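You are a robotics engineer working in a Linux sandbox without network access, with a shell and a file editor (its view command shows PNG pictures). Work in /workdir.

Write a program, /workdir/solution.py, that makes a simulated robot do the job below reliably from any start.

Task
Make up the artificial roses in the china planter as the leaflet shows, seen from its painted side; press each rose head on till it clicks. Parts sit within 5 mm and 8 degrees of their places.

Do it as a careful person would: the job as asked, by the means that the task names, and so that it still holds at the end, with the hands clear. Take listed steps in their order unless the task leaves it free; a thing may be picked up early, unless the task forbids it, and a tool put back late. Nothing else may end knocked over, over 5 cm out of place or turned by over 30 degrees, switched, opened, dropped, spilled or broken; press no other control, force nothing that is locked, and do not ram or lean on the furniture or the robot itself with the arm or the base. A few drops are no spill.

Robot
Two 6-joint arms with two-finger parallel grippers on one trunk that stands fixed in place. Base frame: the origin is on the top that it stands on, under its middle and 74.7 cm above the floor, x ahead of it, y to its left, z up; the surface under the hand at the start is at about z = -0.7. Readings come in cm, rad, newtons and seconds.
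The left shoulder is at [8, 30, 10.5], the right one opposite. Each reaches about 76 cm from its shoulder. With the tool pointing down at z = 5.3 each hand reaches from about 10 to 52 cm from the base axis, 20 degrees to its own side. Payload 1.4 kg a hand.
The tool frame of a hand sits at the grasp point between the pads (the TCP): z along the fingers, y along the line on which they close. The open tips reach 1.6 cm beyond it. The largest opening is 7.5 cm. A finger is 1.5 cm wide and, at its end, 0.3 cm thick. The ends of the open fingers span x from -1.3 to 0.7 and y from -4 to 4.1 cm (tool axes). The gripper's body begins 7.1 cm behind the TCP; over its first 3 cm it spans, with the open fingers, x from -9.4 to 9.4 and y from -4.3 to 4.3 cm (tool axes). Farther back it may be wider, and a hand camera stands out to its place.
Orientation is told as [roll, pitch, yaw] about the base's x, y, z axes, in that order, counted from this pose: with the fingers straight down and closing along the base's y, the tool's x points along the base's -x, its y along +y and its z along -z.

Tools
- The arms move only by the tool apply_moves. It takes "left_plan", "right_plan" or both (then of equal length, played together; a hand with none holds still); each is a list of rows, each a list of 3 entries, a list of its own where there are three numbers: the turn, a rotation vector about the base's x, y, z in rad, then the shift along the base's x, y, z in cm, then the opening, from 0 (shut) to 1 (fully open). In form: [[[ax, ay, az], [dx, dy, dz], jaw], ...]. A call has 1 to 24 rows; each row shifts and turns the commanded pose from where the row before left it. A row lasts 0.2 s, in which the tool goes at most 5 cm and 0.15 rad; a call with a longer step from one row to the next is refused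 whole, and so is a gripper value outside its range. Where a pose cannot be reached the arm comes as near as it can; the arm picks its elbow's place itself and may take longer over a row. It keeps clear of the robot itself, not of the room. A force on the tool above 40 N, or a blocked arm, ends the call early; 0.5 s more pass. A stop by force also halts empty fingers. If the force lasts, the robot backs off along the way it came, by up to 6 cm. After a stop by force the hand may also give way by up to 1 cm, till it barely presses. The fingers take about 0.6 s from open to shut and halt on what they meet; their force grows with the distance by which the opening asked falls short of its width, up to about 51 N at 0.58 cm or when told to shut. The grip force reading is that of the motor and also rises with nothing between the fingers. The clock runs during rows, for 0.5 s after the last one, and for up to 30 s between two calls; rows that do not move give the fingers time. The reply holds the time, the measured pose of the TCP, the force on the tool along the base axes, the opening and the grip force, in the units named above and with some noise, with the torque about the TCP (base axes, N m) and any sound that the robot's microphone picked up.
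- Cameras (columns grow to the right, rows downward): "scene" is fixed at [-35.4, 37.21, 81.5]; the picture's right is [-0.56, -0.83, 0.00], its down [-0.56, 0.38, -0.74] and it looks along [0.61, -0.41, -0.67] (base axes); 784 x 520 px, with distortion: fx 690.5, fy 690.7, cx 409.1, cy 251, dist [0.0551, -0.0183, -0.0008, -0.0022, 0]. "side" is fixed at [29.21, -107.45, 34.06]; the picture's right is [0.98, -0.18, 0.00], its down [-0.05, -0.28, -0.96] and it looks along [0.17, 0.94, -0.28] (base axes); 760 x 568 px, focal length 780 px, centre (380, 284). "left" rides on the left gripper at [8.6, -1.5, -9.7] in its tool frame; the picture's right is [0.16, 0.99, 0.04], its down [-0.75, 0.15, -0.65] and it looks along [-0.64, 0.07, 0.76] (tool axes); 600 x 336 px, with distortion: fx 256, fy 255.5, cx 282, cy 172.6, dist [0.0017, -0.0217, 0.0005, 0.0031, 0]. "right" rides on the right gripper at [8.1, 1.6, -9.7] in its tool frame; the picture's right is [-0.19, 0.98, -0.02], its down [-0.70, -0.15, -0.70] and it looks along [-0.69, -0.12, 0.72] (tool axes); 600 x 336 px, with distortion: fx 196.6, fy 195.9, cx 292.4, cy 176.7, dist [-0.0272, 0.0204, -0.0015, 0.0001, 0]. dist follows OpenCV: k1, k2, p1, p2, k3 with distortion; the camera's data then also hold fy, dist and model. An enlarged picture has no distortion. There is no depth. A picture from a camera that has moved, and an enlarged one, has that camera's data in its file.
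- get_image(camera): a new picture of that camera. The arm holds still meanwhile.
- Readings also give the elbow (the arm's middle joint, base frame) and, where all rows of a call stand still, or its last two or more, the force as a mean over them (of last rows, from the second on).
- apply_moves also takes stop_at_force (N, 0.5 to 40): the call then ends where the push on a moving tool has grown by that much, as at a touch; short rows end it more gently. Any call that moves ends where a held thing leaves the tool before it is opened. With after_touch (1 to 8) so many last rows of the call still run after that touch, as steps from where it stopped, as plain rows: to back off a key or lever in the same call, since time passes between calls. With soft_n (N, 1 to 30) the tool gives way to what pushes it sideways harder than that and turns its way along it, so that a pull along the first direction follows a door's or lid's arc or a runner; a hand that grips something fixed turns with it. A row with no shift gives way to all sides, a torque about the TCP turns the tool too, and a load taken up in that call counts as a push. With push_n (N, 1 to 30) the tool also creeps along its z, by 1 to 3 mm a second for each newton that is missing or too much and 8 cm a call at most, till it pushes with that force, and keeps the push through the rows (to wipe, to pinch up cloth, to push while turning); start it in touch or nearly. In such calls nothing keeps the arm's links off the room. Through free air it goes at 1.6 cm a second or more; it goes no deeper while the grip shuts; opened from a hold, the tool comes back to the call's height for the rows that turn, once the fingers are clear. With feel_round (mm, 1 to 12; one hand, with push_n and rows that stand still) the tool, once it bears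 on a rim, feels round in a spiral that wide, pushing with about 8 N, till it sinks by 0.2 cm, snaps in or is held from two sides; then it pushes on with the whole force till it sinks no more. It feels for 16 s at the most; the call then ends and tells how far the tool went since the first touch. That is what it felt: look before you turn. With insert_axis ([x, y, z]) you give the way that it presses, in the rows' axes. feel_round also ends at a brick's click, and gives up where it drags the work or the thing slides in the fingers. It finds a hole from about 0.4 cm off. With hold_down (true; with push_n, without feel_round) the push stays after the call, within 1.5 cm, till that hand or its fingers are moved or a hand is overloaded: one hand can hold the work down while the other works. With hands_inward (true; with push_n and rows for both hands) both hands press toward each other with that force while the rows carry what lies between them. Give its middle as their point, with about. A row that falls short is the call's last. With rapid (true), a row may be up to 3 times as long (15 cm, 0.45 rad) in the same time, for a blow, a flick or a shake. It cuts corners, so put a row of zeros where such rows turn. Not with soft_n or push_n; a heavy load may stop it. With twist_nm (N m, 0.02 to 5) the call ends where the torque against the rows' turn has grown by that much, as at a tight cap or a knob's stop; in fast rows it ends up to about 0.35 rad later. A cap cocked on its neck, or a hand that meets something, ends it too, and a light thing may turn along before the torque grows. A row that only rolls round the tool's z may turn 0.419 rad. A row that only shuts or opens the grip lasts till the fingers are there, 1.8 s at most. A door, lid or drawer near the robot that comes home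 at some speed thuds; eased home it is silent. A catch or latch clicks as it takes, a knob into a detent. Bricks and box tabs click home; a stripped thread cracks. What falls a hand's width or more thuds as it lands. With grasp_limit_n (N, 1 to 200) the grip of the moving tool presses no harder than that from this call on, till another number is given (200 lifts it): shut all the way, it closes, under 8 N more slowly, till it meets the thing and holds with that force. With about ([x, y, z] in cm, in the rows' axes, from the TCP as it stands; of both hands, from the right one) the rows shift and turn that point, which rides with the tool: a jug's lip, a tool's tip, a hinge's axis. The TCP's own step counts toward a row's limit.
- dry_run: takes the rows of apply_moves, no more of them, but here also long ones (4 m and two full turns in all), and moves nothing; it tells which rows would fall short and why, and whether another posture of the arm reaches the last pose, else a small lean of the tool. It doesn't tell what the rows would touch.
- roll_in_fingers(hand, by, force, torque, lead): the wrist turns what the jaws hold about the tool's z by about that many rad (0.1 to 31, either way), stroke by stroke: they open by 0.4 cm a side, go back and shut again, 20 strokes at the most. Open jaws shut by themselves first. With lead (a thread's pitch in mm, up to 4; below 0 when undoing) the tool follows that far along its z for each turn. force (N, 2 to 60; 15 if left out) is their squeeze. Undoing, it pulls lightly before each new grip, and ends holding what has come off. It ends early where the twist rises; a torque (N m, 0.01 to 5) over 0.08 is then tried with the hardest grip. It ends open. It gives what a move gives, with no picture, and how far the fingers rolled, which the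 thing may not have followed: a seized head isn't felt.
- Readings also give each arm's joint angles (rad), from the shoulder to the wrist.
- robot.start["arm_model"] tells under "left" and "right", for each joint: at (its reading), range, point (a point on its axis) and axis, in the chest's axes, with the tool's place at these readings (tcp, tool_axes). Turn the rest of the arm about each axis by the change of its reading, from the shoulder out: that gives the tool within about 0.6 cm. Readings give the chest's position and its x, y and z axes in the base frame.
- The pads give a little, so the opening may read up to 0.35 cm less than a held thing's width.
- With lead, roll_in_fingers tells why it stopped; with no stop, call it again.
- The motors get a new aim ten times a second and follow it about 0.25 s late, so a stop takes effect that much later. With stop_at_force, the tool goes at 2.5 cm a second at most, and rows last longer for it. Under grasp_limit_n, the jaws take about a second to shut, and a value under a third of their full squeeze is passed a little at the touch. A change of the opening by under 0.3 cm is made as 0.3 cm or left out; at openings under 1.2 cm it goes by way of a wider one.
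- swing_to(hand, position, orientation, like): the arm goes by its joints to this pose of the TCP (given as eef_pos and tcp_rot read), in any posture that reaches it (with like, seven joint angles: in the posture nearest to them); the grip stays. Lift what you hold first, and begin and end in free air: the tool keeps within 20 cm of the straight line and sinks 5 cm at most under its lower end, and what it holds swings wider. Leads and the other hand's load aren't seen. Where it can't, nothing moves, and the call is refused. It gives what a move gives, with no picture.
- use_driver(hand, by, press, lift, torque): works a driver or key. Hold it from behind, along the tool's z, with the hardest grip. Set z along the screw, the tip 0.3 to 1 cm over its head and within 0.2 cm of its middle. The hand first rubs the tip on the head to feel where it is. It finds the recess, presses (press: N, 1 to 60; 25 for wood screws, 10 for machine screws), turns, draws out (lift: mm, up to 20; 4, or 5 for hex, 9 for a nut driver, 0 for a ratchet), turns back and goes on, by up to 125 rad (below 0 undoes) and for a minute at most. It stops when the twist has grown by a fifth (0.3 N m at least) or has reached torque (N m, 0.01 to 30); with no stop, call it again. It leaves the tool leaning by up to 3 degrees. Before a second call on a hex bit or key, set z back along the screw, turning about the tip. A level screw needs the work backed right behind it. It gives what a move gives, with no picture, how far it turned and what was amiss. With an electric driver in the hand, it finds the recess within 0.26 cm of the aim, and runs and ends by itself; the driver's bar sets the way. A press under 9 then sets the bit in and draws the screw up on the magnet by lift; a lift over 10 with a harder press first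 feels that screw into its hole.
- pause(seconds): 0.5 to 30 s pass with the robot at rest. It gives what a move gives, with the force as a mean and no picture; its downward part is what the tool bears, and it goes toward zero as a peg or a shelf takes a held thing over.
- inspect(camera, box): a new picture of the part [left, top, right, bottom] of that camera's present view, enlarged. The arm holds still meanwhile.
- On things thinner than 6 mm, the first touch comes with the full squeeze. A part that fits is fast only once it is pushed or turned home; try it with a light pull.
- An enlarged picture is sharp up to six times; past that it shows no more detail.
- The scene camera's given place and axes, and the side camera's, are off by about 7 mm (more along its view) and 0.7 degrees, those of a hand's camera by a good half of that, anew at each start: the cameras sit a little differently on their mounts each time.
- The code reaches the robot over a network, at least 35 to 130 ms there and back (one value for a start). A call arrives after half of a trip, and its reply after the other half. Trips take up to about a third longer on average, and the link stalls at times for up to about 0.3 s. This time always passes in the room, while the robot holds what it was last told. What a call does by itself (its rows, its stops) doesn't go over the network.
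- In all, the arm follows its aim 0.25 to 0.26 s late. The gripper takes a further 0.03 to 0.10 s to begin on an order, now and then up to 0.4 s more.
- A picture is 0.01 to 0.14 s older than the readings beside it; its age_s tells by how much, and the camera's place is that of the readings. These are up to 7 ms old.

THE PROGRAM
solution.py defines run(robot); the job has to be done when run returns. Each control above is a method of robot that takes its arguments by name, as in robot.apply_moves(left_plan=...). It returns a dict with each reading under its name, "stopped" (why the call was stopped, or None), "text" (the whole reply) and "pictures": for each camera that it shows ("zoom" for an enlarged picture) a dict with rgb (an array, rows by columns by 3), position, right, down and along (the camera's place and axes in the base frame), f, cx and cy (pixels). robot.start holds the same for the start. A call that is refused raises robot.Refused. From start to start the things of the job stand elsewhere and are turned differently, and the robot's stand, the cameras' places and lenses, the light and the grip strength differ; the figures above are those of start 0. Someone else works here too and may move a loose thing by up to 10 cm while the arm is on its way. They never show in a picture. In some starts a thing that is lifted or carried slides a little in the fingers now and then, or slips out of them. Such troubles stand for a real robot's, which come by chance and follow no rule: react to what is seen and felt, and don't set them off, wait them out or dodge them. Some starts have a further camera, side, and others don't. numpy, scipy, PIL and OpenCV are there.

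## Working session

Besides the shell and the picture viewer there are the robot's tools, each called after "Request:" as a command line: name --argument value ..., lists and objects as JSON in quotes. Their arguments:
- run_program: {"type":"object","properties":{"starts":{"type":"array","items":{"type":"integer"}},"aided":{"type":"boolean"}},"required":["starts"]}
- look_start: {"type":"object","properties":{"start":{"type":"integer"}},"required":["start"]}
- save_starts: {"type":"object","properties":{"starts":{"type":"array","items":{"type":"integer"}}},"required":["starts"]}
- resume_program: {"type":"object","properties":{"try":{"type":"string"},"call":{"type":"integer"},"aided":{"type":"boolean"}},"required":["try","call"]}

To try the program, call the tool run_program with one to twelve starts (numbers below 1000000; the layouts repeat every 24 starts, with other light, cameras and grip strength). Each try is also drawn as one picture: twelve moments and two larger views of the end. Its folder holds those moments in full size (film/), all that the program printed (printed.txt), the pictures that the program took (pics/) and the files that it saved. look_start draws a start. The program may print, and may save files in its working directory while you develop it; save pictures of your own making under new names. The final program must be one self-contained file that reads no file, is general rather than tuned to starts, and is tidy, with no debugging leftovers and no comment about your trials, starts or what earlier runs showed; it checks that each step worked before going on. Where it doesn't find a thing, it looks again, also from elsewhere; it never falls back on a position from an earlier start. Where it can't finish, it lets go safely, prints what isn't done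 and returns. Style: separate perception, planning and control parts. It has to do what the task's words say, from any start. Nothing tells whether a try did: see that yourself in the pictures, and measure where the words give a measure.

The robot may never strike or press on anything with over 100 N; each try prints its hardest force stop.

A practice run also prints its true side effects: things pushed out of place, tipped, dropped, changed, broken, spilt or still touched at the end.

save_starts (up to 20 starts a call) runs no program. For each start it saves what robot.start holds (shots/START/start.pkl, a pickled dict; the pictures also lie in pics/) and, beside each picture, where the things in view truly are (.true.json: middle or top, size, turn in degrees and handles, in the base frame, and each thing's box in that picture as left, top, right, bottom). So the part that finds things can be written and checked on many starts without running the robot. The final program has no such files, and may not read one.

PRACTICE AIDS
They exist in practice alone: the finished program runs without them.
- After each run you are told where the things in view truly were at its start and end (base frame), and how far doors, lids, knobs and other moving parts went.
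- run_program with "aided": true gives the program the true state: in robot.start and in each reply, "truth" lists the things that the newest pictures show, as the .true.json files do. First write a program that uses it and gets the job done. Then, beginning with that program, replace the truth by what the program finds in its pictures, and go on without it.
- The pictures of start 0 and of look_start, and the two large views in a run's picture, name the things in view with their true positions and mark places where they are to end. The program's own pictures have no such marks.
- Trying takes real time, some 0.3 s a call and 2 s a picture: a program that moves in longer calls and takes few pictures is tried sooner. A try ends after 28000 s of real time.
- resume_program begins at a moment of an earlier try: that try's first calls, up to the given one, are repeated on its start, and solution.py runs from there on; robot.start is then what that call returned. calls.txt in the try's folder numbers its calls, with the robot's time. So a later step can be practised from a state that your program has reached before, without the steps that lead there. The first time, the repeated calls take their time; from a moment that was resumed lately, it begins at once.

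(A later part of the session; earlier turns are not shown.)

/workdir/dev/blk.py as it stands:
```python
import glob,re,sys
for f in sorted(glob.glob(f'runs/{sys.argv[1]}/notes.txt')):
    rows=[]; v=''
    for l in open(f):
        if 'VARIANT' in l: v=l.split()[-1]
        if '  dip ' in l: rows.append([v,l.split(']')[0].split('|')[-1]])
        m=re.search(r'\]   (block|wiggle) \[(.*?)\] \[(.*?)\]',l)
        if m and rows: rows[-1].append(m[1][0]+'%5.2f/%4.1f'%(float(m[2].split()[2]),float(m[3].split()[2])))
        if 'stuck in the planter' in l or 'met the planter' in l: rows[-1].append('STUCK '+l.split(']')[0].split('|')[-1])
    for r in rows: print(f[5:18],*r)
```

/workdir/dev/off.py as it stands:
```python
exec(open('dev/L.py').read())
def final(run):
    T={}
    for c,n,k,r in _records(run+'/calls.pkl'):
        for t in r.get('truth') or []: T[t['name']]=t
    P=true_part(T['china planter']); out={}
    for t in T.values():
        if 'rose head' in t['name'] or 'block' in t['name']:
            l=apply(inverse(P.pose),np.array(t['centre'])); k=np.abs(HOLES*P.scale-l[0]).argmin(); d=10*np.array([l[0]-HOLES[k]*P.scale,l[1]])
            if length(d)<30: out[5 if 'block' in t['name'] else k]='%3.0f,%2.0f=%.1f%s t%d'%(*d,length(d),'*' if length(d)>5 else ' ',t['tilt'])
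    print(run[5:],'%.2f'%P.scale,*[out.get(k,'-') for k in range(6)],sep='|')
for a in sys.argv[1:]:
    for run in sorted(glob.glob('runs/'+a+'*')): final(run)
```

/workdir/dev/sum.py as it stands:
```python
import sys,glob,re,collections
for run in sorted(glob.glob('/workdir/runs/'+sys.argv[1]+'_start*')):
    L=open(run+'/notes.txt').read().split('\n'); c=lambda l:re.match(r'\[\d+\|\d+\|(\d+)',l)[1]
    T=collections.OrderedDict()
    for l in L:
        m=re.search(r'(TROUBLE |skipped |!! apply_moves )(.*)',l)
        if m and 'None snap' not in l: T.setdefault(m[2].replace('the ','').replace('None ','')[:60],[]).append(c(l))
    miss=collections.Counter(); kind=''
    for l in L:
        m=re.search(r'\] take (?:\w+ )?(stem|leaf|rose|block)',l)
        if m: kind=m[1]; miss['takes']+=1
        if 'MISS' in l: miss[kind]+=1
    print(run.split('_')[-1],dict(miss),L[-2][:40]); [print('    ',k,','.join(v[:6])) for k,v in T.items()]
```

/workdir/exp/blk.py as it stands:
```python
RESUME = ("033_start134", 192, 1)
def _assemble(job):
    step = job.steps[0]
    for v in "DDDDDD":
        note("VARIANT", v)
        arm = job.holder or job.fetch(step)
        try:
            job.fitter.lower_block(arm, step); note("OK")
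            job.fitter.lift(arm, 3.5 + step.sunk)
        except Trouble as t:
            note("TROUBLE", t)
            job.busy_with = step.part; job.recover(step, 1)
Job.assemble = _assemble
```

Request:
run_program --starts '[164,156,158,151,145,163,152,149,157,165,148,166]' --aided true

```text
start 164: the program ran to its end; ended at 1206 s after 782 calls; force stops 0; side effects: none; picture: runs/042_start164/film.png
truly, at the start (base frame, cm): china planter middle [41.4, -19.7, 2.0], turned 82.0 degrees; stem block middle [28.7, -23.6, 2.2], turned -81.0 degrees; short flower stem middle [39.4, 12.8, 5.6], turned -81.0 degrees; medium flower stem middle [41.5, 0.4, 7.2], turned -81.0 degrees; leaf pair middle [16.7, -9.4, 0.0], turned -172.0 degrees; long flower stem middle [38.4, 16.9, 8.9], turned -81.0 degrees; leaf pair middle [15.6, 12.4, 0.0], turned 92.0 degrees; medium flower stem middle [40.1, 8.7, 7.2], turned -81.0 degrees; leaf pair middle [33.4, 7.9, 0.0], turned -138.0 degrees; short flower stem middle [40.8, 4.5, 5.6], turned -81.0 degrees; blue rose head middle [54.2, -42.1, 0.8], turned 20.0 degrees; pink rose head middle [65.3, -53.6, 0.8], turned -19.0 degrees; white rose head middle [21.9, -39.0, 0.8], turned 116.0 degrees; yellow rose head middle [37.7, -42.4, 1.8], turned -156.0 degrees; red rose head middle [40.4, -59.5, 1.8], turned -169.0 degrees
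truly, at the end (base frame, cm): china planter middle [41.4, -19.7, 2.0], turned 82.0 degrees; stem block middle [41.4, -19.7, 3.2], turned -98.0 degrees; short flower stem middle [42.9, -9.8, 6.0], turned -130.0 degrees; medium flower stem middle [40.7, -24.6, 7.6], turned -83.0 degrees; leaf pair middle [40.7, -24.6, 10.6], turned 81.0 degrees; long flower stem middle [41.4, -19.8, 9.3], turned -126.0 degrees; leaf pair middle [41.5, -19.8, 13.9], turned 82.0 degrees; medium flower stem middle [42.0, -14.8, 7.6], turned -96.0 degrees; leaf pair middle [42.0, -14.8, 10.6], turned 82.0 degrees; short flower stem middle [40.0, -29.6, 6.0], turned -128.0 degrees; blue rose head middle [40.0, -29.6, 12.6], turned 72.0 degrees; pink rose head middle [40.7, -24.6, 16.0], turned 31.0 degrees; white rose head middle [41.4, -19.8, 19.3], turned -135.0 degrees; yellow rose head middle [42.0, -14.8, 16.0], turned -73.0 degrees; red rose head middle [42.9, -9.8, 12.6], turned -74.0 degrees

start 156: the program ran to its end; ended at 1427 s after 932 calls; force stops 0; side effects: none; picture: runs/042_start156/film.png
truly, at the start (base frame, cm): china planter middle [49.4, 2.5, 2.4], turned 113.0 degrees; stem block middle [27.9, 0.6, 2.6], turned -77.0 degrees; short flower stem middle [38.3, 34.0, 5.9], turned -81.0 degrees; medium flower stem middle [40.2, 21.6, 7.6], turned -81.0 degrees; leaf pair middle [51.8, 38.1, 0.4], turned 45.0 degrees; long flower stem middle [37.3, 38.0, 9.3], turned -81.0 degrees; leaf pair middle [36.4, 11.9, 0.4], turned -16.0 degrees; medium flower stem middle [38.9, 29.8, 7.6], turned -81.0 degrees; leaf pair middle [18.3, 7.0, 0.4], turned -14.0 degrees; short flower stem middle [39.6, 25.7, 5.9], turned -81.0 degrees;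 yellow rose head middle [37.9, -21.9, 2.2], turned -40.0 degrees; blue rose head middle [35.4, -52.6, 1.2], turned -35.0 degrees; red rose head middle [14.0, -5.8, 1.2], turned 127.0 degrees; white rose head middle [37.0, -9.9, 1.2], turned -67.0 degrees; pink rose head middle [24.4, -31.3, 1.2], turned -123.0 degrees; rose planter leaflet middle [65.8, 10.9, 12.0], turned -80.0 degrees
truly, at the end (base frame, cm): china planter middle [49.4, 2.5, 2.4], turned 113.0 degrees; stem block middle [49.5, 2.5, 3.5], turned -67.0 degrees; short flower stem middle [45.7, 11.6, 6.3], turned -142.0 degrees; medium flower stem middle [51.4, -2.2, 8.0], turned -68.0 degrees; leaf pair middle [49.4, 2.5, 14.3], turned -71.0 degrees; long flower stem middle [49.4, 2.5, 9.7], turned -128.0 degrees; leaf pair middle [51.3, -2.2, 10.9], turned -69.0 degrees; medium flower stem middle [47.5, 6.9, 8.0], turned -142.0 degrees; leaf pair middle [47.5, 6.9, 10.9], turned 111.0 degrees; short flower stem middle [53.3, -6.7, 6.3], turned -98.0 degrees; yellow rose head middle [53.3, -6.7, 12.9], turned -33.0 degrees; blue rose head middle [51.4, -2.2, 16.3], turned 39.0 degrees; red rose head middle [49.4, 2.5, 19.7], turned 152.0 degrees; white rose head middle [47.5, 6.9, 16.3], turned -46.0 degrees; pink rose head middle [45.7, 11.6, 12.9], turned -9.0 degrees

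start 158: the program ran to its end; ended at 1448 s after 901 calls; force stops 0; side effects: none; picture: runs/042_start158/film.png
truly, at the start (base frame, cm): china planter middle [28.5, 19.4, 2.1], turned -96.0 degrees; stem block middle [13.4, -12.6, 2.3], turned 109.0 degrees; short flower stem middle [27.8, 50.0, 5.5], turned -81.0 degrees; medium flower stem middle [29.7, 38.4, 7.1], turned -81.0 degrees; leaf pair middle [38.2, 55.0, 0.3], turned -143.0 degrees; long flower stem middle [26.9, 53.8, 8.7], turned -81.0 degrees; leaf pair middle [17.2, 21.5, 0.3], turned -153.0 degrees; medium flower stem middle [28.4, 46.1, 7.1], turned -81.0 degrees; leaf pair middle [20.4, 44.6, 0.3], turned 101.0 degrees; short flower stem middle [29.1, 42.3, 5.5], turned -81.0 degrees; yellow rose head middle [51.8, -4.0, 1.1], turned 75.0 degrees; blue rose head middle [38.2, -2.1, 1.1], turned 34.0 degrees; red rose head middle [43.2, -30.6, 1.1], turned 29.0 degrees; white rose head middle [49.8, -16.3, 1.1], turned 174.0 degrees; pink rose head middle [7.9, 8.8, 1.1], turned 71.0 degrees
truly, at the end (base frame, cm): china planter middle [28.5, 19.4, 2.1], turned -96.0 degrees; stem block middle [28.5, 19.3, 3.3], turned 84.0 degrees; short flower stem middle [27.6, 10.1, 5.9], turned 159.0 degrees; medium flower stem middle [28.1, 14.7, 7.4], turned -98.0 degrees; leaf pair middle [29.1, 24.0, 10.2], turned -97.0 degrees; long flower stem middle [28.5, 19.3, 9.0], turned -167.0 degrees; leaf pair middle [28.2, 14.7, 10.2], turned -97.0 degrees; medium flower stem middle [29.1, 24.0, 7.4], turned -125.0 degrees; leaf pair middle [28.5, 19.4, 13.3], turned 84.0 degrees; short flower stem middle [29.5, 28.5, 5.9], turned -112.0 degrees; yellow rose head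 middle [29.3, 28.4, 12.1], turned 156.0 degrees; blue rose head middle [29.1, 24.0, 15.2], turned 12.0 degrees; red rose head middle [28.5, 19.3, 18.4], turned -154.0 degrees; white rose head middle [28.1, 14.7, 15.2], turned 135.0 degrees; pink rose head middle [27.6, 10.1, 12.1], turned 140.0 degrees

start 151: the simulator could not run this start; take another

start 145: the program ran to its end; ended at 1257 s after 872 calls; force stops 0; side effects: none; picture: runs/042_start145/film.png
truly, at the start (base frame, cm): china planter middle [40.8, -10.1, 2.9], turned 99.0 degrees; stem block middle [22.2, -16.3, 3.1], turned -89.0 degrees; short flower stem middle [45.5, 20.7, 6.6], turned -92.0 degrees; medium flower stem middle [45.1, 7.9, 8.3], turned -92.0 degrees; leaf pair middle [28.5, 31.4, 0.9], turned 156.0 degrees; long flower stem middle [45.3, 25.0, 10.0], turned -92.0 degrees; leaf pair middle [24.2, 0.5, 0.9], turned 91.0 degrees; medium flower stem middle [45.3, 16.5, 8.3], turned -92.0 degrees; leaf pair middle [12.5, 0.8, 0.9], turned -179.0 degrees; short flower stem middle [45.2, 12.2, 6.6], turned -92.0 degrees; yellow rose head middle [12.1, -42.8, 1.7], turned -178.0 degrees; white rose head middle [36.1, -30.8, 1.7], turned -56.0 degrees; blue rose head middle [18.9, -35.2, 1.7], turned 160.0 degrees; red rose head middle [50.5, -33.0, 1.7], turned 24.0 degrees; pink rose head middle [36.7, -43.0, 2.7], turned -128.0 degrees; rose planter leaflet middle [66.2, -18.4, 13.4], turned -92.0 degrees
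truly, at the end (base frame, cm): china planter middle [40.8, -10.1, 2.9], turned 99.0 degrees; stem block middle [40.7, -10.1, 4.1], turned -81.0 degrees; short flower stem middle [39.1, 0.0, 7.0], turned -145.0 degrees; medium flower stem middle [41.6, -15.1, 8.7], turned -111.0 degrees; leaf pair middle [40.6, -10.1, 15.2], turned 98.0 degrees; long flower stem middle [40.6, -10.1, 10.4], turned -142.0 degrees; leaf pair middle [39.8, -5.1, 11.7], turned 99.0 degrees; medium flower stem middle [39.8, -5.1, 8.7], turned -139.0 degrees; leaf pair middle [41.6, -15.1, 11.7], turned 99.0 degrees; short flower stem middle [42.4, -20.2, 7.0], turned -80.0 degrees; yellow rose head middle [42.4, -20.2, 13.8], turned -154.0 degrees; white rose head middle [41.6, -15.1, 17.2], turned -19.0 degrees; blue rose head middle [40.6, -10.1, 20.7], turned -69.0 degrees; red rose head middle [39.8, -5.1, 17.2], turned 94.0 degrees; pink rose head middle [39.1, 0.0, 13.8], turned -27.0 degrees

start 163: the program ran to its end; ended at 1381 s after 923 calls; force stops 0; side effects: none; picture: runs/042_start163/film.png
truly, at the start (base frame, cm): china planter middle [41.3, 12.8, 2.0], turned -88.0 degrees; stem block middle [9.6, -2.3, 2.2], turned 76.0 degrees; short flower stem middle [47.8, 43.9, 5.4], turned -97.0 degrees; medium flower stem middle [46.8, 35.9, 7.1], turned -97.0 degrees; leaf pair middle [28.1, 50.7, 0.1], turned -31.0 degrees; long flower stem middle [48.5, 47.3, 8.7], turned -112.0 degrees; leaf pair middle [23.9, 36.8, 0.1], turned -14.0 degrees; medium flower stem middle [47.3, 39.9, 7.1], turned -97.0 degrees; leaf pair middle [29.3, 25.1, 0.1], turned 158.0 degrees; short flower stem middle [46.3, 31.9, 5.4], turned -97.0 degrees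; blue rose head middle [25.5, -39.0, 0.9], turned -14.0 degrees; pink rose head middle [45.1, -10.6, 0.9], turned -76.0 degrees; white rose head middle [54.7, -12.3, 0.9], turned 167.0 degrees; yellow rose head middle [46.9, -29.4, 0.9], turned -45.0 degrees; red rose head middle [37.8, -19.3, 1.8], turned -62.0 degrees
truly, at the end (base frame, cm): china planter middle [41.3, 12.8, 2.0], turned -88.0 degrees; stem block middle [41.3, 12.8, 3.1], turned 92.0 degrees; short flower stem middle [41.6, 3.2, 5.8], turned 166.0 degrees; medium flower stem middle [41.2, 17.6, 7.4], turned -133.0 degrees; leaf pair middle [41.2, 17.7, 10.3], turned -88.0 degrees; long flower stem middle [41.3, 12.8, 9.1], turned 167.0 degrees; leaf pair middle [41.3, 12.8, 13.5], turned -88.0 degrees; medium flower stem middle [41.4, 7.9, 7.4], turned -100.0 degrees; leaf pair middle [41.4, 7.9, 10.3], turned 93.0 degrees; short flower stem middle [41.1, 22.4, 5.8], turned -132.0 degrees; blue rose head middle [41.1, 22.4, 12.2], turned 108.0 degrees; pink rose head middle [41.2, 17.6, 15.5], turned -104.0 degrees; white rose head middle [41.3, 12.8, 18.7], turned -179.0 degrees; yellow rose head middle [41.4, 7.9, 15.5], turned 0.0 degrees; red rose head middle [41.6, 3.2, 12.2], turned -12.0 degrees

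start 152: the program ran to its end; ended at 1325 s after 927 calls; force stops 0; side effects: none; picture: runs/042_start152/film.png
truly, at the start (base frame, cm): china planter middle [29.3, 5.0, 1.8], turned -118.0 degrees; stem block middle [23.8, 22.6, 2.0], turned 59.0 degrees; short flower stem middle [53.3, 29.7, 5.1], turned -121.0 degrees; medium flower stem middle [49.3, 23.1, 6.7], turned -121.0 degrees; leaf pair middle [36.6, 25.2, 0.0], turned 177.0 degrees; long flower stem middle [57.1, 36.5, 8.3], turned -121.0 degrees; leaf pair middle [69.6, 32.9, 0.0], turned 169.0 degrees; medium flower stem middle [55.4, 33.0, 6.7], turned -121.0 degrees; leaf pair middle [27.1, 48.2, 0.0], turned 177.0 degrees; short flower stem middle [51.3, 26.4, 5.1], turned -121.0 degrees; yellow rose head middle [18.7, -21.2, 1.7], turned 91.0 degrees; red rose head middle [44.6, 5.9, 0.7], turned -32.0 degrees; white rose head middle [35.2, -7.5, 0.7], turned 11.0 degrees; pink rose head middle [41.9, -24.5, 0.7], turned 113.0 degrees; blue rose head middle [-0.5, -10.9, 0.7], turned 116.0 degrees; rose planter leaflet middle [59.8, -2.0, 13.1], turned -123.0 degrees
truly, at the end (base frame, cm): china planter middle [29.2, 5.0, 1.8], turned -118.0 degrees; stem block middle [29.3, 5.0, 2.9], turned 62.0 degrees; short flower stem middle [25.0, -3.2, 5.5], turned -146.0 degrees; medium flower stem middle [31.4, 9.1, 7.1], turned -163.0 degrees; leaf pair middle [27.1, 1.0, 9.8], turned -119.0 degrees; long flower stem middle [29.3, 5.1, 8.6], turned -148.0 degrees; leaf pair middle [29.3, 5.1, 12.9], turned 62.0 degrees; medium flower stem middle [27.0, 1.0, 7.1], turned -147.0 degrees; leaf pair middle [31.4, 9.1, 9.8], turned 62.0 degrees; short flower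 stem middle [33.6, 13.2, 5.5], turned -149.0 degrees; yellow rose head middle [33.6, 13.2, 11.7], turned 82.0 degrees; red rose head middle [31.4, 9.1, 14.8], turned -59.0 degrees; white rose head middle [29.3, 5.1, 18.0], turned -30.0 degrees; pink rose head middle [27.0, 1.0, 14.8], turned 132.0 degrees; blue rose head middle [25.0, -3.2, 11.7], turned 103.0 degrees

start 149: the program ran to its end; ended at 1369 s after 936 calls; force stops 0; side effects: none; picture: runs/042_start149/film.png
truly, at the start (base frame, cm): china planter middle [37.8, -24.8, 2.0], turned -93.0 degrees; stem block middle [17.5, -21.3, 2.2], turned -86.0 degrees; short flower stem middle [41.7, 12.5, 5.5], turned -90.0 degrees; medium flower stem middle [41.8, 0.4, 7.1], turned -90.0 degrees; leaf pair middle [35.0, 7.4, 0.1], turned 166.0 degrees; long flower stem middle [41.4, 16.6, 8.8], turned -90.0 degrees; leaf pair middle [25.3, -6.2, 0.1], turned -101.0 degrees; medium flower stem middle [41.7, 8.3, 7.1], turned -90.0 degrees; leaf pair middle [18.5, 3.2, 0.1], turned 104.0 degrees; short flower stem middle [41.8, 4.4, 5.5], turned -90.0 degrees; yellow rose head middle [9.7, -52.1, 0.9], turned -131.0 degrees; white rose head middle [55.7, -62.5, 0.9], turned 150.0 degrees; blue rose head middle [51.6, -52.2, 0.9], turned 117.0 degrees; red rose head middle [29.5, -67.0, 0.9], turned -169.0 degrees; pink rose head middle [47.0, -30.3, 0.9], turned 33.0 degrees; rose planter leaflet middle [63.3, -20.7, 13.5], turned -92.0 degrees
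truly, at the end (base frame, cm): china planter middle [37.8, -24.8, 2.0], turned -93.0 degrees; stem block middle [37.7, -24.7, 3.2], turned -93.0 degrees; short flower stem middle [38.3, -15.2, 5.9], turned -118.0 degrees; medium flower stem middle [37.9, -19.9, 7.5], turned -170.0 degrees; leaf pair middle [37.9, -19.8, 10.3], turned 87.0 degrees; long flower stem middle [37.6, -24.7, 9.1], turned -138.0 degrees; leaf pair middle [37.4, -29.5, 10.3], turned -92.0 degrees; medium flower stem middle [37.4, -29.6, 7.5], turned -140.0 degrees; leaf pair middle [37.7, -24.6, 13.6], turned 88.0 degrees; short flower stem middle [37.1, -34.4, 5.9], turned -122.0 degrees; yellow rose head middle [38.3, -15.2, 12.3], turned 44.0 degrees; white rose head middle [37.9, -19.9, 15.6], turned -144.0 degrees; blue rose head middle [37.6, -24.7, 18.8], turned 175.0 degrees; red rose head middle [37.4, -29.6, 15.6], turned -94.0 degrees; pink rose head middle [37.1, -34.4, 12.3], turned 36.0 degrees

start 157: the program ran to its end; ended at 1424 s after 957 calls; force stops 0; side effects: none; picture: runs/042_start157/film.png
truly, at the start (base frame, cm): china planter middle [34.7, 10.6, 2.7], turned -42.0 degrees; stem block middle [12.4, 5.9, 2.9], turned 108.0 degrees; short flower stem middle [34.1, 31.6, 6.6], turned -76.0 degrees; medium flower stem middle [30.9, 44.6, 8.4], turned -76.0 degrees; leaf pair middle [31.7, 57.7, 0.7], turned -18.0 degrees; long flower stem middle [29.7, 49.2, 10.2], turned -75.0 degrees; leaf pair middle [37.6, 35.0, 0.6], turned -168.0 degrees; medium flower stem middle [33.0, 35.9, 8.4], turned -76.0 degrees; leaf pair middle [18.3, 40.7, 1.7], turned 28.0 degrees; short flower stem middle [32.0, 40.3, 6.6], turned -76.0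 degrees; blue rose head middle [55.5, -8.0, 1.5], turned 158.0 degrees; yellow rose head middle [42.3, -40.0, 1.5], turned 80.0 degrees; white rose head middle [36.3, -14.0, 2.5], turned -89.0 degrees; red rose head middle [23.3, -21.8, 1.5], turned -98.0 degrees; pink rose head middle [52.4, -32.0, 1.5], turned 68.0 degrees
truly, at the end (base frame, cm): china planter middle [34.7, 10.6, 2.7], turned -42.0 degrees; stem block middle [34.8, 10.5, 4.0], turned 138.0 degrees; short flower stem middle [42.7, 3.4, 7.0], turned -102.0 degrees; medium flower stem middle [38.8, 6.9, 8.8], turned -127.0 degrees; leaf pair middle [34.7, 10.5, 15.6], turned -41.0 degrees; long flower stem middle [34.7, 10.5, 10.7], turned -177.0 degrees; leaf pair middle [38.8, 6.9, 12.0], turned 137.0 degrees; medium flower stem middle [30.8, 14.1, 8.8], turned -131.0 degrees; leaf pair middle [30.8, 14.1, 12.0], turned -41.0 degrees; short flower stem middle [26.7, 17.8, 7.0], turned -140.0 degrees; blue rose head middle [26.7, 17.8, 14.2], turned 164.0 degrees; yellow rose head middle [30.8, 14.1, 17.8], turned 148.0 degrees; white rose head middle [34.7, 10.5, 21.5], turned -78.0 degrees; red rose head middle [38.8, 6.9, 17.8], turned -67.0 degrees; pink rose head middle [42.7, 3.4, 14.2], turned 114.0 degrees

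start 165: the program ran to its end; ended at 1746 s after 1114 calls; force stops 0; side effects: none; picture: runs/042_start165/film.png
truly, at the start (base frame, cm): china planter middle [37.1, -8.6, 2.5], turned -99.0 degrees; stem block middle [20.7, -16.9, 2.7], turned -100.0 degrees; short flower stem middle [47.7, 26.5, 6.2], turned -97.0 degrees; medium flower stem middle [46.2, 13.5, 8.0], turned -97.0 degrees; leaf pair middle [46.0, 39.7, 0.4], turned -106.0 degrees; long flower stem middle [47.9, 30.9, 9.8], turned -97.0 degrees; leaf pair middle [58.2, 21.7, 0.4], turned 69.0 degrees; medium flower stem middle [47.2, 22.0, 8.0], turned -97.0 degrees; leaf pair middle [17.6, 23.6, 0.4], turned -5.0 degrees; short flower stem middle [46.7, 17.8, 6.2], turned -97.0 degrees; blue rose head middle [21.3, -36.5, 1.3], turned 91.0 degrees; pink rose head middle [38.5, -55.2, 1.3], turned -3.0 degrees; red rose head middle [13.1, -48.8, 1.3], turned -105.0 degrees; white rose head middle [44.9, -28.6, 1.2], turned -13.0 degrees; yellow rose head middle [47.6, -17.9, 1.3], turned 51.0 degrees; rose planter leaflet middle [64.2, -13.8, 12.3], turned -92.0 degrees
truly, at the end (base frame, cm): china planter middle [37.1, -8.6, 2.5], turned -99.0 degrees; stem block middle [37.1, -8.6, 3.7], turned -99.0 degrees; short flower stem middle [38.7, 1.6, 6.7], turned -130.0 degrees; medium flower stem middle [38.0, -3.5, 8.4], turned 171.0 degrees; leaf pair middle [38.1, -3.5, 11.5], turned -99.0 degrees; long flower stem middle [37.1, -8.6, 10.2], turned -144.0 degrees; leaf pair middle [37.0, -8.6, 15.0], turned 81.0 degrees; medium flower stem middle [36.3, -13.6, 8.4], turned -132.0 degrees; leaf pair middle [36.3, -13.6, 11.5], turned -99.0 degrees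; short flower stem middle [35.5, -18.9, 6.7], turned -114.0 degrees; blue rose head middle [38.7, 1.6, 13.6], turned -153.0 degrees; pink rose head middle [38.0, -3.5, 17.1], turned 94.0 degrees; red rose head middle [37.1, -8.5, 20.7], turned 35.0 degrees; white rose head middle [36.3, -13.6, 17.1], turned 9.0 degrees; yellow rose head middle [35.5, -18.9, 13.6], turned 52.0 degrees

start 148: the program ran to its end; ended at 1378 s after 896 calls; force stops 0; side effects: none; picture: runs/042_start148/film.png
truly, at the start (base frame, cm): china planter middle [30.8, 10.6, 2.0], turned -79.0 degrees; stem block middle [21.6, 4.6, 2.2], turned 95.0 degrees; short flower stem middle [31.7, 30.6, 5.5], turned -78.0 degrees; medium flower stem middle [29.1, 42.5, 7.1], turned -78.0 degrees; leaf pair middle [-1.1, 8.7, 0.1], turned -66.0 degrees; long flower stem middle [28.0, 46.4, 8.7], turned -78.0 degrees; leaf pair middle [15.3, 53.8, 0.1], turned 152.0 degrees; medium flower stem middle [30.8, 34.6, 7.1], turned -78.0 degrees; leaf pair middle [21.0, 41.6, 0.1], turned 122.0 degrees; short flower stem middle [30.0, 38.5, 5.5], turned -78.0 degrees; yellow rose head middle [43.1, -2.5, 0.9], turned -171.0 degrees; blue rose head middle [20.9, -34.2, 0.9], turned 159.0 degrees; red rose head middle [40.1, 18.4, 0.9], turned 102.0 degrees; white rose head middle [18.2, -23.1, 0.9], turned -131.0 degrees; pink rose head middle [37.4, -16.2, 1.9], turned -169.0 degrees
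truly, at the end (base frame, cm): china planter middle [30.8, 10.6, 2.0], turned -79.0 degrees; stem block middle [30.9, 10.6, 3.2], turned 101.0 degrees; short flower stem middle [29.2, 20.0, 5.9], turned -106.0 degrees; medium flower stem middle [31.9, 5.8, 7.5], turned -169.0 degrees; leaf pair middle [31.0, 10.5, 13.6], turned 101.0 degrees; long flower stem middle [31.0, 10.5, 9.1], turned -125.0 degrees; leaf pair middle [29.9, 15.3, 10.3], turned 101.0 degrees; medium flower stem middle [30.0, 15.3, 7.5], turned -168.0 degrees; leaf pair middle [31.8, 5.8, 10.3], turned -78.0 degrees; short flower stem middle [32.7, 1.2, 5.9], turned -170.0 degrees; yellow rose head middle [29.2, 20.0, 12.2], turned 125.0 degrees; blue rose head middle [30.0, 15.3, 15.5], turned -40.0 degrees; red rose head middle [31.1, 10.5, 18.8], turned 7.0 degrees; white rose head middle [31.9, 5.8, 15.5], turned -91.0 degrees; pink rose head middle [32.7, 1.2, 12.2], turned -128.0 degrees

start 166: the program ran to its end; ended at 1401 s after 919 calls; force stops 0; side effects: none; picture: runs/042_start166/film.png
truly, at the start (base frame, cm): china planter middle [44.0, -17.6, 2.1], turned -69.0 degrees; stem block middle [28.8, -24.6, 2.3], turned -84.0 degrees; short flower stem middle [40.2, 1.3, 5.8], turned -76.0 degrees; medium flower stem middle [37.0, 13.6, 7.5], turned -76.0 degrees; leaf pair middle [10.6, -13.0, 0.1], turned -54.0 degrees; long flower stem middle [35.7, 17.7, 9.2], turned -76.0 degrees; leaf pair middle [41.4, 25.2, 0.1], turned 45.0 degrees; medium flower stem middle [38.1, 9.5, 7.5], turned -76.0 degrees; leaf pair middle [15.9, -1.5, 0.1], turned 114.0 degrees; short flower stem middle [39.2, 5.4, 5.8], turned -76.0 degrees; blue rose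 head middle [59.4, -41.0, 1.0], turned 12.0 degrees; pink rose head middle [67.8, -42.0, 1.0], turned 151.0 degrees; red rose head middle [49.9, -53.3, 2.0], turned -169.0 degrees; white rose head middle [38.8, -38.8, 1.0], turned -143.0 degrees; yellow rose head middle [27.7, -43.4, 1.0], turned -104.0 degrees
truly, at the end (base frame, cm): china planter middle [44.0, -17.6, 2.1], turned -69.0 degrees; stem block middle [44.1, -17.6, 3.3], turned 111.0 degrees; short flower stem middle [47.7, -27.1, 6.2], turned -97.0 degrees; medium flower stem middle [42.4, -12.9, 7.9], turned -70.0 degrees; leaf pair middle [42.3, -12.9, 10.9], turned -68.0 degrees; long flower stem middle [44.1, -17.7, 9.6], turned -100.0 degrees; leaf pair middle [44.0, -17.7, 14.3], turned -68.0 degrees; medium flower stem middle [45.8, -22.3, 7.9], turned -99.0 degrees; leaf pair middle [45.8, -22.4, 10.9], turned 110.0 degrees; short flower stem middle [40.6, -8.1, 6.2], turned -85.0 degrees; blue rose head middle [40.6, -8.1, 12.9], turned -45.0 degrees; pink rose head middle [42.4, -12.9, 16.4], turned 140.0 degrees; red rose head middle [44.1, -17.7, 19.8], turned -146.0 degrees; white rose head middle [45.8, -22.3, 16.4], turned -156.0 degrees; yellow rose head middle [47.7, -27.1, 12.9], turned -82.0 degrees
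```

```bash
cd /workdir && python3 dev/sum.py 042; python3 dev/off.py 042
```

```text
start145 {'takes': 15, 'stem': 1, 'leaf': 5} [1579|77|872] END 1130 MB
start148 {'takes': 17, 'leaf': 4} [1663|94|896] END 1294 MB
     no free way for left arm 167
     block is not where it was 198
start149 {'takes': 18, 'leaf': 5, 'rose': 2} [1781|85|936] END 1143 MB
start152 {'takes': 17, 'stem': 2, 'leaf': 5, 'rose': 1} [1714|86|927] END 654 MB
     hand did not get to leaf 600
     no free way for right arm 741
start156 {'takes': 19, 'leaf': 1, 'rose': 1} [1760|101|932] END 1305 MB
     blue rose is not where it was 724
start157 {'takes': 17, 'leaf': 1, 'rose': 1} [1813|147|957] END 599 MB
start158 {'takes': 19, 'rose': 2} [1799|149|901] END 1849 MB
     white rose is not where it was 746
start163 {'takes': 18, 'leaf': 4, 'rose': 1} [1701|91|923] END 1329 MB
start164 {'takes': 15} [1556|111|782] END 1239 MB
start165 {'takes': 22, 'stem': 2, 'rose': 1} [1983|109|1114] END 1004 MB
     stopped in row 10 (right hand): held thing left tool; comman 578
     leaf slipped out of fingers 580,645
     thud 645
     hand did not get to leaf 763,784
start166 {'takes': 16, 'rose': 1} [1741|87|919] END 1004 MB
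     leaf has turned in fingers 640
042_start145|1.03| -0,-0=0.3  t0|  0,-0=0.4  t0|  0, 2=2.0  t0| -0, 2=2.1  t0|  0, 1=1.1  t0|  0, 1=1.0  t0
042_start148|0.97|  1, 2=2.3  t0|  0, 1=1.2  t0|  2, 3=3.2  t0|  1, 2=2.0  t0| -0, 1=0.7  t0|  0, 1=1.0  t0
042_start149|0.97|  0,-0=0.3  t0| -1,-2=1.8  t0| -1,-2=2.2  t0| -0,-1=1.5  t0| -0,-2=2.0  t0| -1,-1=1.4  t0
042_start152|0.94| -0, 0=0.5  t0| -0, 0=0.3  t0| -1, 0=1.4  t0| -1,-1=0.9  t0| -1, 1=1.5  t0| -0, 1=1.0  t0
042_start156|1.00| -1, 0=0.9  t0| -2,-0=1.6  t0| -0,-0=0.0  t0| -2, 0=1.6  t0| -1,-1=1.7  t0| -0,-1=1.0  t0
042_start157|1.09| -0,-0=0.0  t0|  1,-0=1.4  t0|  1,-1=1.0  t0|  1,-0=1.4  t0|  0, 0=0.0  t0|  1,-0=1.4  t0
042_start158|0.94|  3,-1=3.0  t2|  0, 1=1.2  t0|  1, 0=1.0  t0|  1, 1=1.1  t0|  0, 1=0.9  t0|  1, 0=1.0  t0
042_start163|0.97|  0, 1=1.4  t0|  0, 1=0.7  t0|  0, 0=0.0  t0|  1,-1=1.2  t0|  0,-0=0.4  t0|  0, 0=0.0  t0
042_start164|1.01| -0, 0=0.3  t0|  0, 0=0.4  t0| -1,-0=1.0  t0| -1, 1=1.0  t0|  0,-1=1.1  t0|  0, 0=0.0  t0
042_start165|1.05|  1,-0=1.0  t0|  0, 1=1.0  t0| -1,-0=1.0  t0| -1,-0=1.5  t0|  0, 0=0.3  t0| -0, 0=0.0  t0
042_start166|1.03|  1, 2=2.4  t0|  1, 2=2.2  t0|  1, 1=1.4  t0| -0,-0=0.5  t0|  0, 0=0.6  t0|  0, 1=1.0  t0
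```

```bash
cd /workdir && ls runs | tail -14; ls runs/042_start151 2>/dev/null; tail -3 runs/042_start151/notes.txt; cat /sys/fs/cgroup/memory.events /sys/fs/cgroup/memory.peak 2>/dev/null; free -m; python3 dev/ask.py 042 | awk '/^runs/{print;next} {print}' | grep -v "tilt 0" | cut -c1-130; python3 dev/blk.py '042*'
```

```text
039_start140
040_start137
041_start137
042_start145
042_start148
042_start149
042_start152
042_start156
042_start157
042_start158
042_start163
042_start164
042_start165
042_start166
               total        used        free      shared  buff/cache   available
Mem:            3984         386        3151          13         697        3597
Swap:              0           0           0
runs/042_start145
runs/042_start148
runs/042_start149
868 medium stem -4.95 twist 0.07 lean [23. 23.] 0.95 | true tilt 2 rose [2. 4.] yaw 3
887  back [-0.36 -0.24 0.01]
895 medium stem -4.95 twist 0.01 lean [ 1. -28.] 0.9 | true tilt 1 rose [-2. -2.] yaw -1
915  back [-0.01 0.3 0. ]
runs/042_start152
runs/042_start156
runs/042_start157
921 medium stem -4.95 twist 0.0 lean [-19. -11.] 0.87 | true tilt 2 rose [-4. -2.] yaw 0
940  back [0.28 0.19 0.01]
runs/042_start158
runs/042_start163
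861 medium stem 4.95 twist -0.05 lean [ 27. -26.] 0.93 | true tilt 2 rose [ 2. -3.] yaw -3
879  back [-0.32 0.33 0.01]
890 medium stem 4.95 twist 0.01 lean [16. 26.] 0.89 | true tilt 2 rose [1. 3.] yaw 1
903  back [-0.22 -0.27 0. ]
runs/042_start164
748 medium stem 4.95 twist -0.02 lean [ 19. -25.] 0.93 | true tilt 2 rose [ 3. -3.] yaw -2
762  back [-0.41 0.25 0.01]
runs/042_start165
runs/042_start166
042_start145/  218 b-0.29/-3.6 b 0.13/-0.2 b 0.06/-0.6 b 0.07/-2.1 b 0.06/-0.1 b-0.31/-1.2
042_start148/  252 b-0.11/-0.1 b-0.05/-1.6 b-0.02/-0.5 b-0.05/-2.1 b 0.05/ 1.1 b 0.03/ 0.2
042_start149/  216 b 0.01/ 1.0 b-0.14/-1.8 b-0.10/-0.8 b 0.03/-1.3 b 0.05/ 0.5 b 0.02/-0.5
042_start152/  214 b-0.17/-1.7 b-0.24/-2.1 b 0.13/-1.9 b 0.30/-0.2 b 0.01/ 0.8 b-0.01/-0.3
042_start156/  215 b-0.44/-1.1 b 0.15/-0.6 b 0.11/-0.4 b 0.14/-1.9 b 0.09/ 0.7 b-0.17/-0.8
042_start157/  280 b 0.13/ 0.1 b 0.02/-1.3 b-0.07/-1.6 b-0.20/-1.7 b-0.14/-0.1 b 0.02/-1.1
042_start158/  244 b-0.20/ 0.2 b 0.05/-1.2 b 0.03/-0.3 b-0.05/-1.9 b-0.01/-0.7 b-0.12/-0.5
042_start163/  210 b-0.19/-0.9 b-0.22/-0.2 b-0.10/-0.9 b 0.13/-0.7 b 0.00/ 0.0 b 0.04/ 1.1
042_start164/  214 b-0.10/ 0.6 b-0.06/-0.2 b-0.16/-0.4 b-0.02/-1.0 b-0.00/-0.6 b-0.01/-0.3
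042_start165/  213 b-0.30/-0.8 b-0.10/ 0.4 b-0.04/-0.5 b 0.02/-2.0 b 0.12/ 0.6 b 0.16/-0.2
042_start166/  236 b-0.17/-0.5 b-0.27/-1.1 b 0.15/-2.2 b 0.08/-0.9 b 0.09/-0.4 b 0.01/-0.9tail: cannot open 'runs/042_start151/notes.txt' for reading: No such file or directory
```

```bash
cd /workdir && cat src/20_view.py src/30_colour.py src/34_survey.py
```

```text
# =============================================================================================
# Perception
# =============================================================================================

RANGE_STEP = 4


class View:
    """An undistorted picture, its camera's pose, and the robot's parts that may stand in its way."""

    def __init__(self, picture, camera, hand=None, balls=None, wedges=()):
        self.rgb = np.ascontiguousarray(picture["rgb"])
        self.f, self.centre = picture["f"], np.array([picture["cx"], picture["cy"]]) - 0.5
        self.size = np.array(self.rgb.shape[1::-1])
        self.camera, self.hand, self.balls, self.wedges = camera, hand, balls, wedges

    @property
    def eye(self):
        return self.camera[:3, 3]

    @property
    def matrix(self):
        return np.array([[self.f, 0, self.centre[0]], [0, self.f, self.centre[1]], [0, 0, 1]])

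    def project(self, points):
        local = (points - self.eye) @ self.camera[:3, :3]
        return np.clip(self.f * local[..., :2] / np.maximum(local[..., 2:], 1e-6) + self.centre, -9999, 9999)

    def rays(self, pixels):
        return unit(np.c_[(pixels - self.centre) / self.f, np.ones(len(pixels))]) @ self.camera[:3, :3].T

    def frames(self, pixels, border=0):
        return ((pixels >= border) & (pixels <= self.size - 1 - border)).all(-1)

    def shows(self, points, border=0, wedges=()):
        shown = self.frames(self.project(points), border)
        rays = points[shown] - self.eye
        shown[shown] = first_hit(self.eye, unit(rays), self.balls, [*self.wedges, *wedges]) > length(rays) - 0.12
        return shown

    def pixels_per_cm(self, point):
        return self.f / max((point - self.eye) @ self.camera[:3, 2], 1.0)

    def free_range(self, balls, wedges):
        """For squares of RANGE_STEP pixels, the distance at which a ball or a wedge blocks the view."""
        columns, rows = (np.arange(0, size, RANGE_STEP) + (RANGE_STEP - 1) / 2 for size in self.size)
        reach = first_hit(self.eye, self.rays(grid(rows, columns)[:, ::-1]), balls, wedges)
        return np.float32(np.minimum(reach, 999).reshape(len(rows), len(columns)))

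    def cut(self, points, margin, detail):
        """The part of the picture round some points, with at most detail pixels a cm; None if it is outside."""
        scale, pixels = self.pixels_per_cm(points.mean(0)), self.project(points)
        low = np.clip(pixels.min(0) - margin * scale, 0, self.size).astype(int)
        high = np.clip(pixels.max(0) + margin * scale, 0, self.size).astype(int)
        factor = min(1.0, detail / scale)
        if ((high - low) * factor).min() < 8:
            return None
        rgb = cv2.resize(self.rgb[low[1]:high[1], low[0]:high[0]], None, fx=factor, fy=factor,
                         interpolation=cv2.INTER_AREA)
        cx, cy = (self.centre + 0.5 - low) * factor
        return View(dict(rgb=rgb, f=self.f * factor, cx=cx, cy=cy), self.camera, self.hand, self.balls, self.wedges)


def sample(image, pixels):
    """Values of an image between its pixels, for a 2-D array of places."""
    return cv2.remap(image, pixels.astype(np.float32), None, cv2.INTER_LINEAR, borderMode=cv2.BORDER_REPLICATE)


def blur(image, sigma):
    return cv2.GaussianBlur(image.astype(np.float32), (0, 0), sigma)


def peak_offset(before, peak, after):
    return np.clip(0.5 * (before - after) / np.minimum(before - 2 * peak + after, -1e-9), -1, 1)


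# ---- Colours ----

def ramp(value, low, high):
    return np.clip((value - low) / (high - low), 0, 1)


def tones(rgb, white):
    """Log ratios of red and of blue to green, and log brightness, all against the white of paper."""
    level = np.log(rgb.astype(np.float32) / np.float32(white) + 0.02)
    return np.stack([level[..., 0] - level[..., 1], level[..., 2] - level[..., 1], level.max(-1)], -1)


def paper_white(flat):
    return np.median(flat.reshape(-1, 3), axis=0)


PRINTED_TONES = np.array([[0.78, 0.1], [0.44, 0.15], [0.25, -0.6], [-0.44, 0.17], [0.03, -0.06]])


def read_colours(flat, white):
    """The roses' colours from left to right in a flattened picture of the leaflet, or None."""
    tone, readings = blur(tones(flat, white), 0.3 * SHEET_DETAIL), []
    for dx, dy, stretch in grid(np.linspace(-1, 1, 11), np.linspace(-0.8, 0.8, 9), [-0.05, 0, 0.05]):
        places = (SHEET_ROSES + stretch * (SHEET_ROSES - SHEET_ROSES[2]))[:, :2] + [dx, dy]
        costs = cdist(sample(tone, places[None] * SHEET_DETAIL)[0, :, :2], PRINTED_TONES)
        pairs = linear_sum_assignment(costs ** 2)
        readings.append((costs[pairs].mean(), [ROSE_COLOURS[k] for k in pairs[1]]))
    misfit, colours = min(readings)
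    note("colours", misfit, colours)
    return colours if misfit < 0.3 else None


class Palette:
    """Tells the kit's colours from those of this table in this light."""

    BINS = np.array([60, 80, 28])

    def __init__(self, whites, views):
        self.whites, seen = whites, []
        self.blush = None           # the redness between that of the pink rose and that of the red one
        cells = grid(np.arange(8, 58, 0.7), np.arange(-62, 42, 0.7), [0.5])
        for view in views:
            pixels = view.project(cells[view.shows(cells)])
            if len(pixels):
                seen.append(tones(sample(view.rgb, pixels[None])[0], whites[view.hand]))
        seen = np.vstack(seen)
        self.table = np.median(seen[seen[:, 0] > 0.1, :2], axis=0)
        share = np.bincount(self.bins(seen), minlength=self.BINS.prod()).reshape(self.BINS) / len(seen)
        self.rare = np.float32(1 / (1 + (ndimage.gaussian_filter(share, 0.6) / 1.5e-4) ** 2)).ravel()

    def bins(self, tone):
        index = np.clip((tone + [1.0, 3.0, 3.5]) / [0.05, 0.05, 0.15], 0, self.BINS - 1).astype(int)
        return index @ [self.BINS[1] * self.BINS[2], self.BINS[2], 1]

    def mask(self, view, colour):
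        """How surely each pixel has the colour, from 0 to 1. Red and pink count as one till both are found."""
        tone = tones(blur(view.rgb, 0.7), self.whites[view.hand])
        red, blue, light = np.moveaxis(tone, -1, 0)
        if colour == "green":
            return ramp(-red, 0.02, 0.13) * ramp(-blue, 0.03, 0.17)
        if colour == "blue":
            return ramp(-red, 0.15, 0.35) * ramp(blue, -0.1, 0.1)
        if colour == "paint":
            return ramp(blue - red, 0.2, 0.5)
        redness = ramp(red - blue, 0.0, 3.0)
        if colour == "redness":
            return redness
        if colour == "yellow":
            hue = ramp(-blue, 0.5, 0.75) * ramp(red, 0.0, 0.12) * ramp(-blue - 1.2 * red, 0.0, 0.2)
            return hue * self.rare[self.bins(tone)]
        if colour in ("red", "pink"):
            hue = ramp(red, 0.25, 0.42) * ramp(blue + red, 0.1, 0.35) * self.rare[self.bins(tone)]
            beyond = 0.0 if self.blush is None else (redness - self.blush) * (1 if colour == "red" else -1)
            return hue * ramp(beyond, -0.07, 0.0)
        if colour == "table":
            return ramp(-length(tone[..., :2] - self.table), -0.3, -0.15)
        warmth = np.float32(tone[..., :2] @ self.table / (self.table @ self.table))
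        pale = ramp(-np.hypot(red - 0.04, blue + 0.05), -0.27, -0.17) * ramp(-warmth, -0.68, -0.45)
        return pale * (ramp(light, -2.1, -1.6) if colour == "white" else ramp(light, -1.3, -0.8))


# ---- Finding the parts on the table ----

MAP_STEP = 0.3


def within(region, points, margin=0.0):
    """Whether points lie, seen from above, inside the hull of a region's points."""
    sides = ConvexHull(region[:, :2]).equations
    return (points[..., :2] @ sides[:, :2].T + sides[:, 2]).max(-1) < -margin


def footprint_template(pieces):
    """Weights that add up a map over the footprint of some convex pieces, less a ring round them."""
    half = int((max(length(corners[:, :2]).max() for corners in pieces) + 3) / MAP_STEP)
    inside = np.zeros((2 * half + 1,) * 2, np.uint8)
    for corners in pieces:
        cv2.fillConvexPoly(inside, cv2.convexHull(np.int32(np.rint(corners[:, 1::-1] / MAP_STEP + half))), 1)
    away = ndimage.distance_transform_edt(1 - inside) * MAP_STEP
    around = (away > 0.7) & (away < 2.2)
    return np.float32(inside / inside.sum() - around / around.sum())


class Survey:
    """Views of the table from several sides, and where they agree on a colour."""

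    def __init__(self, views, palette, region):
        self.views, self.palette, self.masks, self.wedges = views, palette, {}, []
        self.ranges = [view.free_range(view.balls, view.wedges) for view in views]
        axes = [np.arange(values.min() - 6, values.max() + 6, MAP_STEP) for values in region.T[:2]]
        self.cells, self.region = grid(*axes, [0]).reshape(len(axes[0]), -1, 3), region

    def keep_to_table(self, floor):
        """Narrows the region to the table that the robot stands on."""
        wood = ndimage.binary_opening(self.evidence("table", self.cells + floor * UP) > 0.3, iterations=3)
        labels = ndimage.label(wood)[0]
        self.region = self.cells[labels == np.bincount(labels[wood], minlength=1).argmax()][::7]

    def hide(self, parts, wholly=False):
        """Leaves known parts out of account, with what lies behind them and, if wholly, in front of them."""
        wedges = [solid_wedge(part.solid(), max(part.solid()[2] + 0.1, 0.5)) for part in parts]
        for view, free in zip(self.views, self.ranges):
            reach = view.free_range(None, wedges)
            free[:] = np.where(wholly & (reach < 999), 0, np.minimum(free, reach))
        self.wedges += wedges

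    def votes(self, colour, points, slack=1):
        """For a 2-D array of points: how many views see the colour within slack pixels, and how many could."""
        if colour not in self.masks:
            self.masks = {colour: [np.uint8(255 * self.palette.mask(view, colour)) for view in self.views]}
        votes, voters = np.zeros((2,) + points.shape[:2], np.float32)
        for view, free, mask in zip(self.views, self.ranges, self.masks[colour]):
            pixels = view.project(points)
            shown = view.frames(pixels, 1) & (sample(free, pixels // RANGE_STEP) > length(points - view.eye))
            votes, voters = votes + shown * sample(cv2.dilate(mask, np.ones((slack, slack))), pixels), voters + shown
        return votes / 255, voters

    def evidence(self, colour, points, slack=1):
        votes, voters = self.votes(colour, points, slack)
        return np.maximum(votes - 0.6, 0) / np.maximum(voters - 0.4, 1.2)

    def places(self, evidence, pieces, turns, floor, count):
        """The poses on the table at which a footprint fits a map best, with their scores."""
        turns = [rot_z(yaw) for yaw in np.linspace(0, math.pi, turns, endpoint=False)]
        scores = np.array([cv2.filter2D(evidence, -1, footprint_template([corners @ R.T for corners in pieces]))
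                           for R in turns])
        best, found = np.where(within(self.region, self.cells), scores.max(0), -1), []
        for _ in range(count):
            i, j = np.unravel_index(best.argmax(), best.shape)
            found.append((best[i, j], pose(turns[scores[:, i, j].argmax()], self.cells[i, j] + floor * UP)))
            best[length(self.cells - self.cells[i, j]) < 3.5] = -1
        return found

    def best_views(self, part):
        worth = [view.shows(part.extent(), 0, self.wedges).mean() ** 2 * view.pixels_per_cm(part.middle)
                 for view in self.views]
        return [self.views[k] for k in np.argsort(worth)[:-7:-1] if worth[k] > 0]

    def find(self, name, floor, scale, spread, rest=np.eye(3)):
        """The likeliest part of that name on the table, and how well the views bear it out."""
        shape = SHAPES[name]
        pieces = [corners @ rest.T for _, corners in shape.pieces]
        low, high = np.sort(shape.corners @ rest[2])[[0, -1]]
        thin = name in STEM_HEIGHT
        evidence = self.evidence(shape.pieces[-1][0], self.cells + UP * (floor + 0.75 * (high - low)), 5 if thin else 1)
        places = self.places(evidence ** 2, pieces, 1 if "rose" in name else 45, floor - low, 3)
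        found = []
        for worth, place in places:
            part = Part(name, place @ pose(rest), scale)
            if worth > 0.6 * places[0][0] or not found:
                seen = [patch for patch in patches(part, self.best_views(part), self.palette, self.wedges, 2, 9) if patch]
                found.append((worth + 0.5 * search_pose(part, seen, spread), part))
        note(name, [round(float(w), 2) for w, _ in places], [round(float(w), 2) for w, _ in found])
        return max(found, key=lambda item: item[0])

    def find_rack(self, floor, scale):
        """The pose of the rack, by the row of stems in it, and how well the views bear it out."""
        evidence = np.prod([self.evidence("green", self.cells + UP * (floor + z), 5) for z in (5.5, 8.5)], axis=0)
        return self.places(evidence, [ring(0.45, 0, 8, scale * x) for x in RACK_HOLES], 72, floor, 1)[0]

    def stems_in(self, rack, scale):
        """The five stems in a rack, told apart by their heights, and how clearly the worst one's tip shows."""
        heights = np.array([STEM_HEIGHT[name] for name in STEM_ROW])[:, None] + np.linspace(-3, 3, 12)
        stems, tips = [Part("short stem", rack @ pose(position=(scale * x, 0, RACK_FLOOR)), scale) for x in RACK_HOLES], []
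        for stem in stems:
            seen = patches(stem, self.best_views(stem), self.palette, [solid_wedge(rack_solid(rack, scale))], 1, 12)
            search_pose(stem, [patch for patch in seen if patch], doubt(0.35, 0.01, 0.04))
            green = self.evidence("green", stem.at(heights.reshape(-1, 1) * UP).reshape(5, -1, 3), 9)
            tips.append(green[:, :5].mean(1) - green[:, 7:].mean(1))
        order = linear_sum_assignment(tips, maximize=True)
        note("stems", np.array(tips)[:, :3].round(1).ravel(), order[1])
        return np.array(tips)[order].min(), [Part(STEM_ROW[j], stems[k].pose, scale) for k, j in zip(*order)]

    def find_small(self, names, floor, scale):
        """Leaves or roses, each with how well the views bear it out."""
        found = []
        for name in names:
            found.append(self.find(name, floor, scale, doubt(0.6, 0.5, 0.02, 0.06)))
            self.hide([found[-1][1]])
        return found

    def tell_apart(self, red, pink):
        """Gives the red rose the place of the redder of the two, and teaches the palette the difference."""
        hearts = np.array([rose.at(ring(0.7, 2.4, 24)) for rose in (red, pink)])
        votes, voters = Survey(self.views, self.palette, self.region).votes("redness", hearts)
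        redness = votes.sum(1) / (voters.sum(1) + 1e-6)
        note("redness", redness)
        self.palette.blush = redness.mean()
        if redness[0] < redness[1]:
            red.pose, pink.pose = pink.pose, red.pose

    def find_kit(self, floor):
        """Every part of the kit, the planter and the block first, and the names of those not seen clearly."""
        self.keep_to_table(floor)
        self.palette.blush = None
        found = [self.find(name, floor, 1.0, doubt(1.0, 0.6, 0.0, 0.05, 0.04)) for name in ("planter", "block")]
        large = [part for _, part in found]
        for part in large:
            fit_edges([part], [patches(part, self.best_views(part), self.palette, [], 0.5, 16)],
                      [doubt(0.4, 0.4, 0.0, 0.02, 0.02)])
        floor, scale = np.mean([(part.foot[2], part.scale) for part in large], axis=0)
        self.hide(large)
        roses = self.find_small([colour + " rose" for colour in ROSE_COLOURS], floor, scale)
        self.tell_apart(roses[0][1], roses[1][1])
        self.hide(large[1:], wholly=True)
        worth, rack = self.find_rack(floor, scale)
        stems = self.stems_in(rack, scale)[1]
        self.hide(stems)
        found += [(2.5 * worth, stem) for stem in stems] + self.find_small(["leaf"] * 3, floor, scale) + roses
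        return [part for _, part in found], [part.name for worth, part in found if worth < 0.6]


def rack_solid(rack, scale):
    return shifted(rack, UP * scale * RACK[2] / 2), scale * RACK / 2, 0.0


def rack_round(stems, floor):
    """The pose of the rack in which the stems stand."""
    feet = np.array([stem.at(UP * RACK[2] / 2) for stem in stems])
    return pose(rot_z(bearing(np.linalg.svd(feet - feet.mean(0))[2][0])), np.r_[feet.mean(0)[:2], floor])
```

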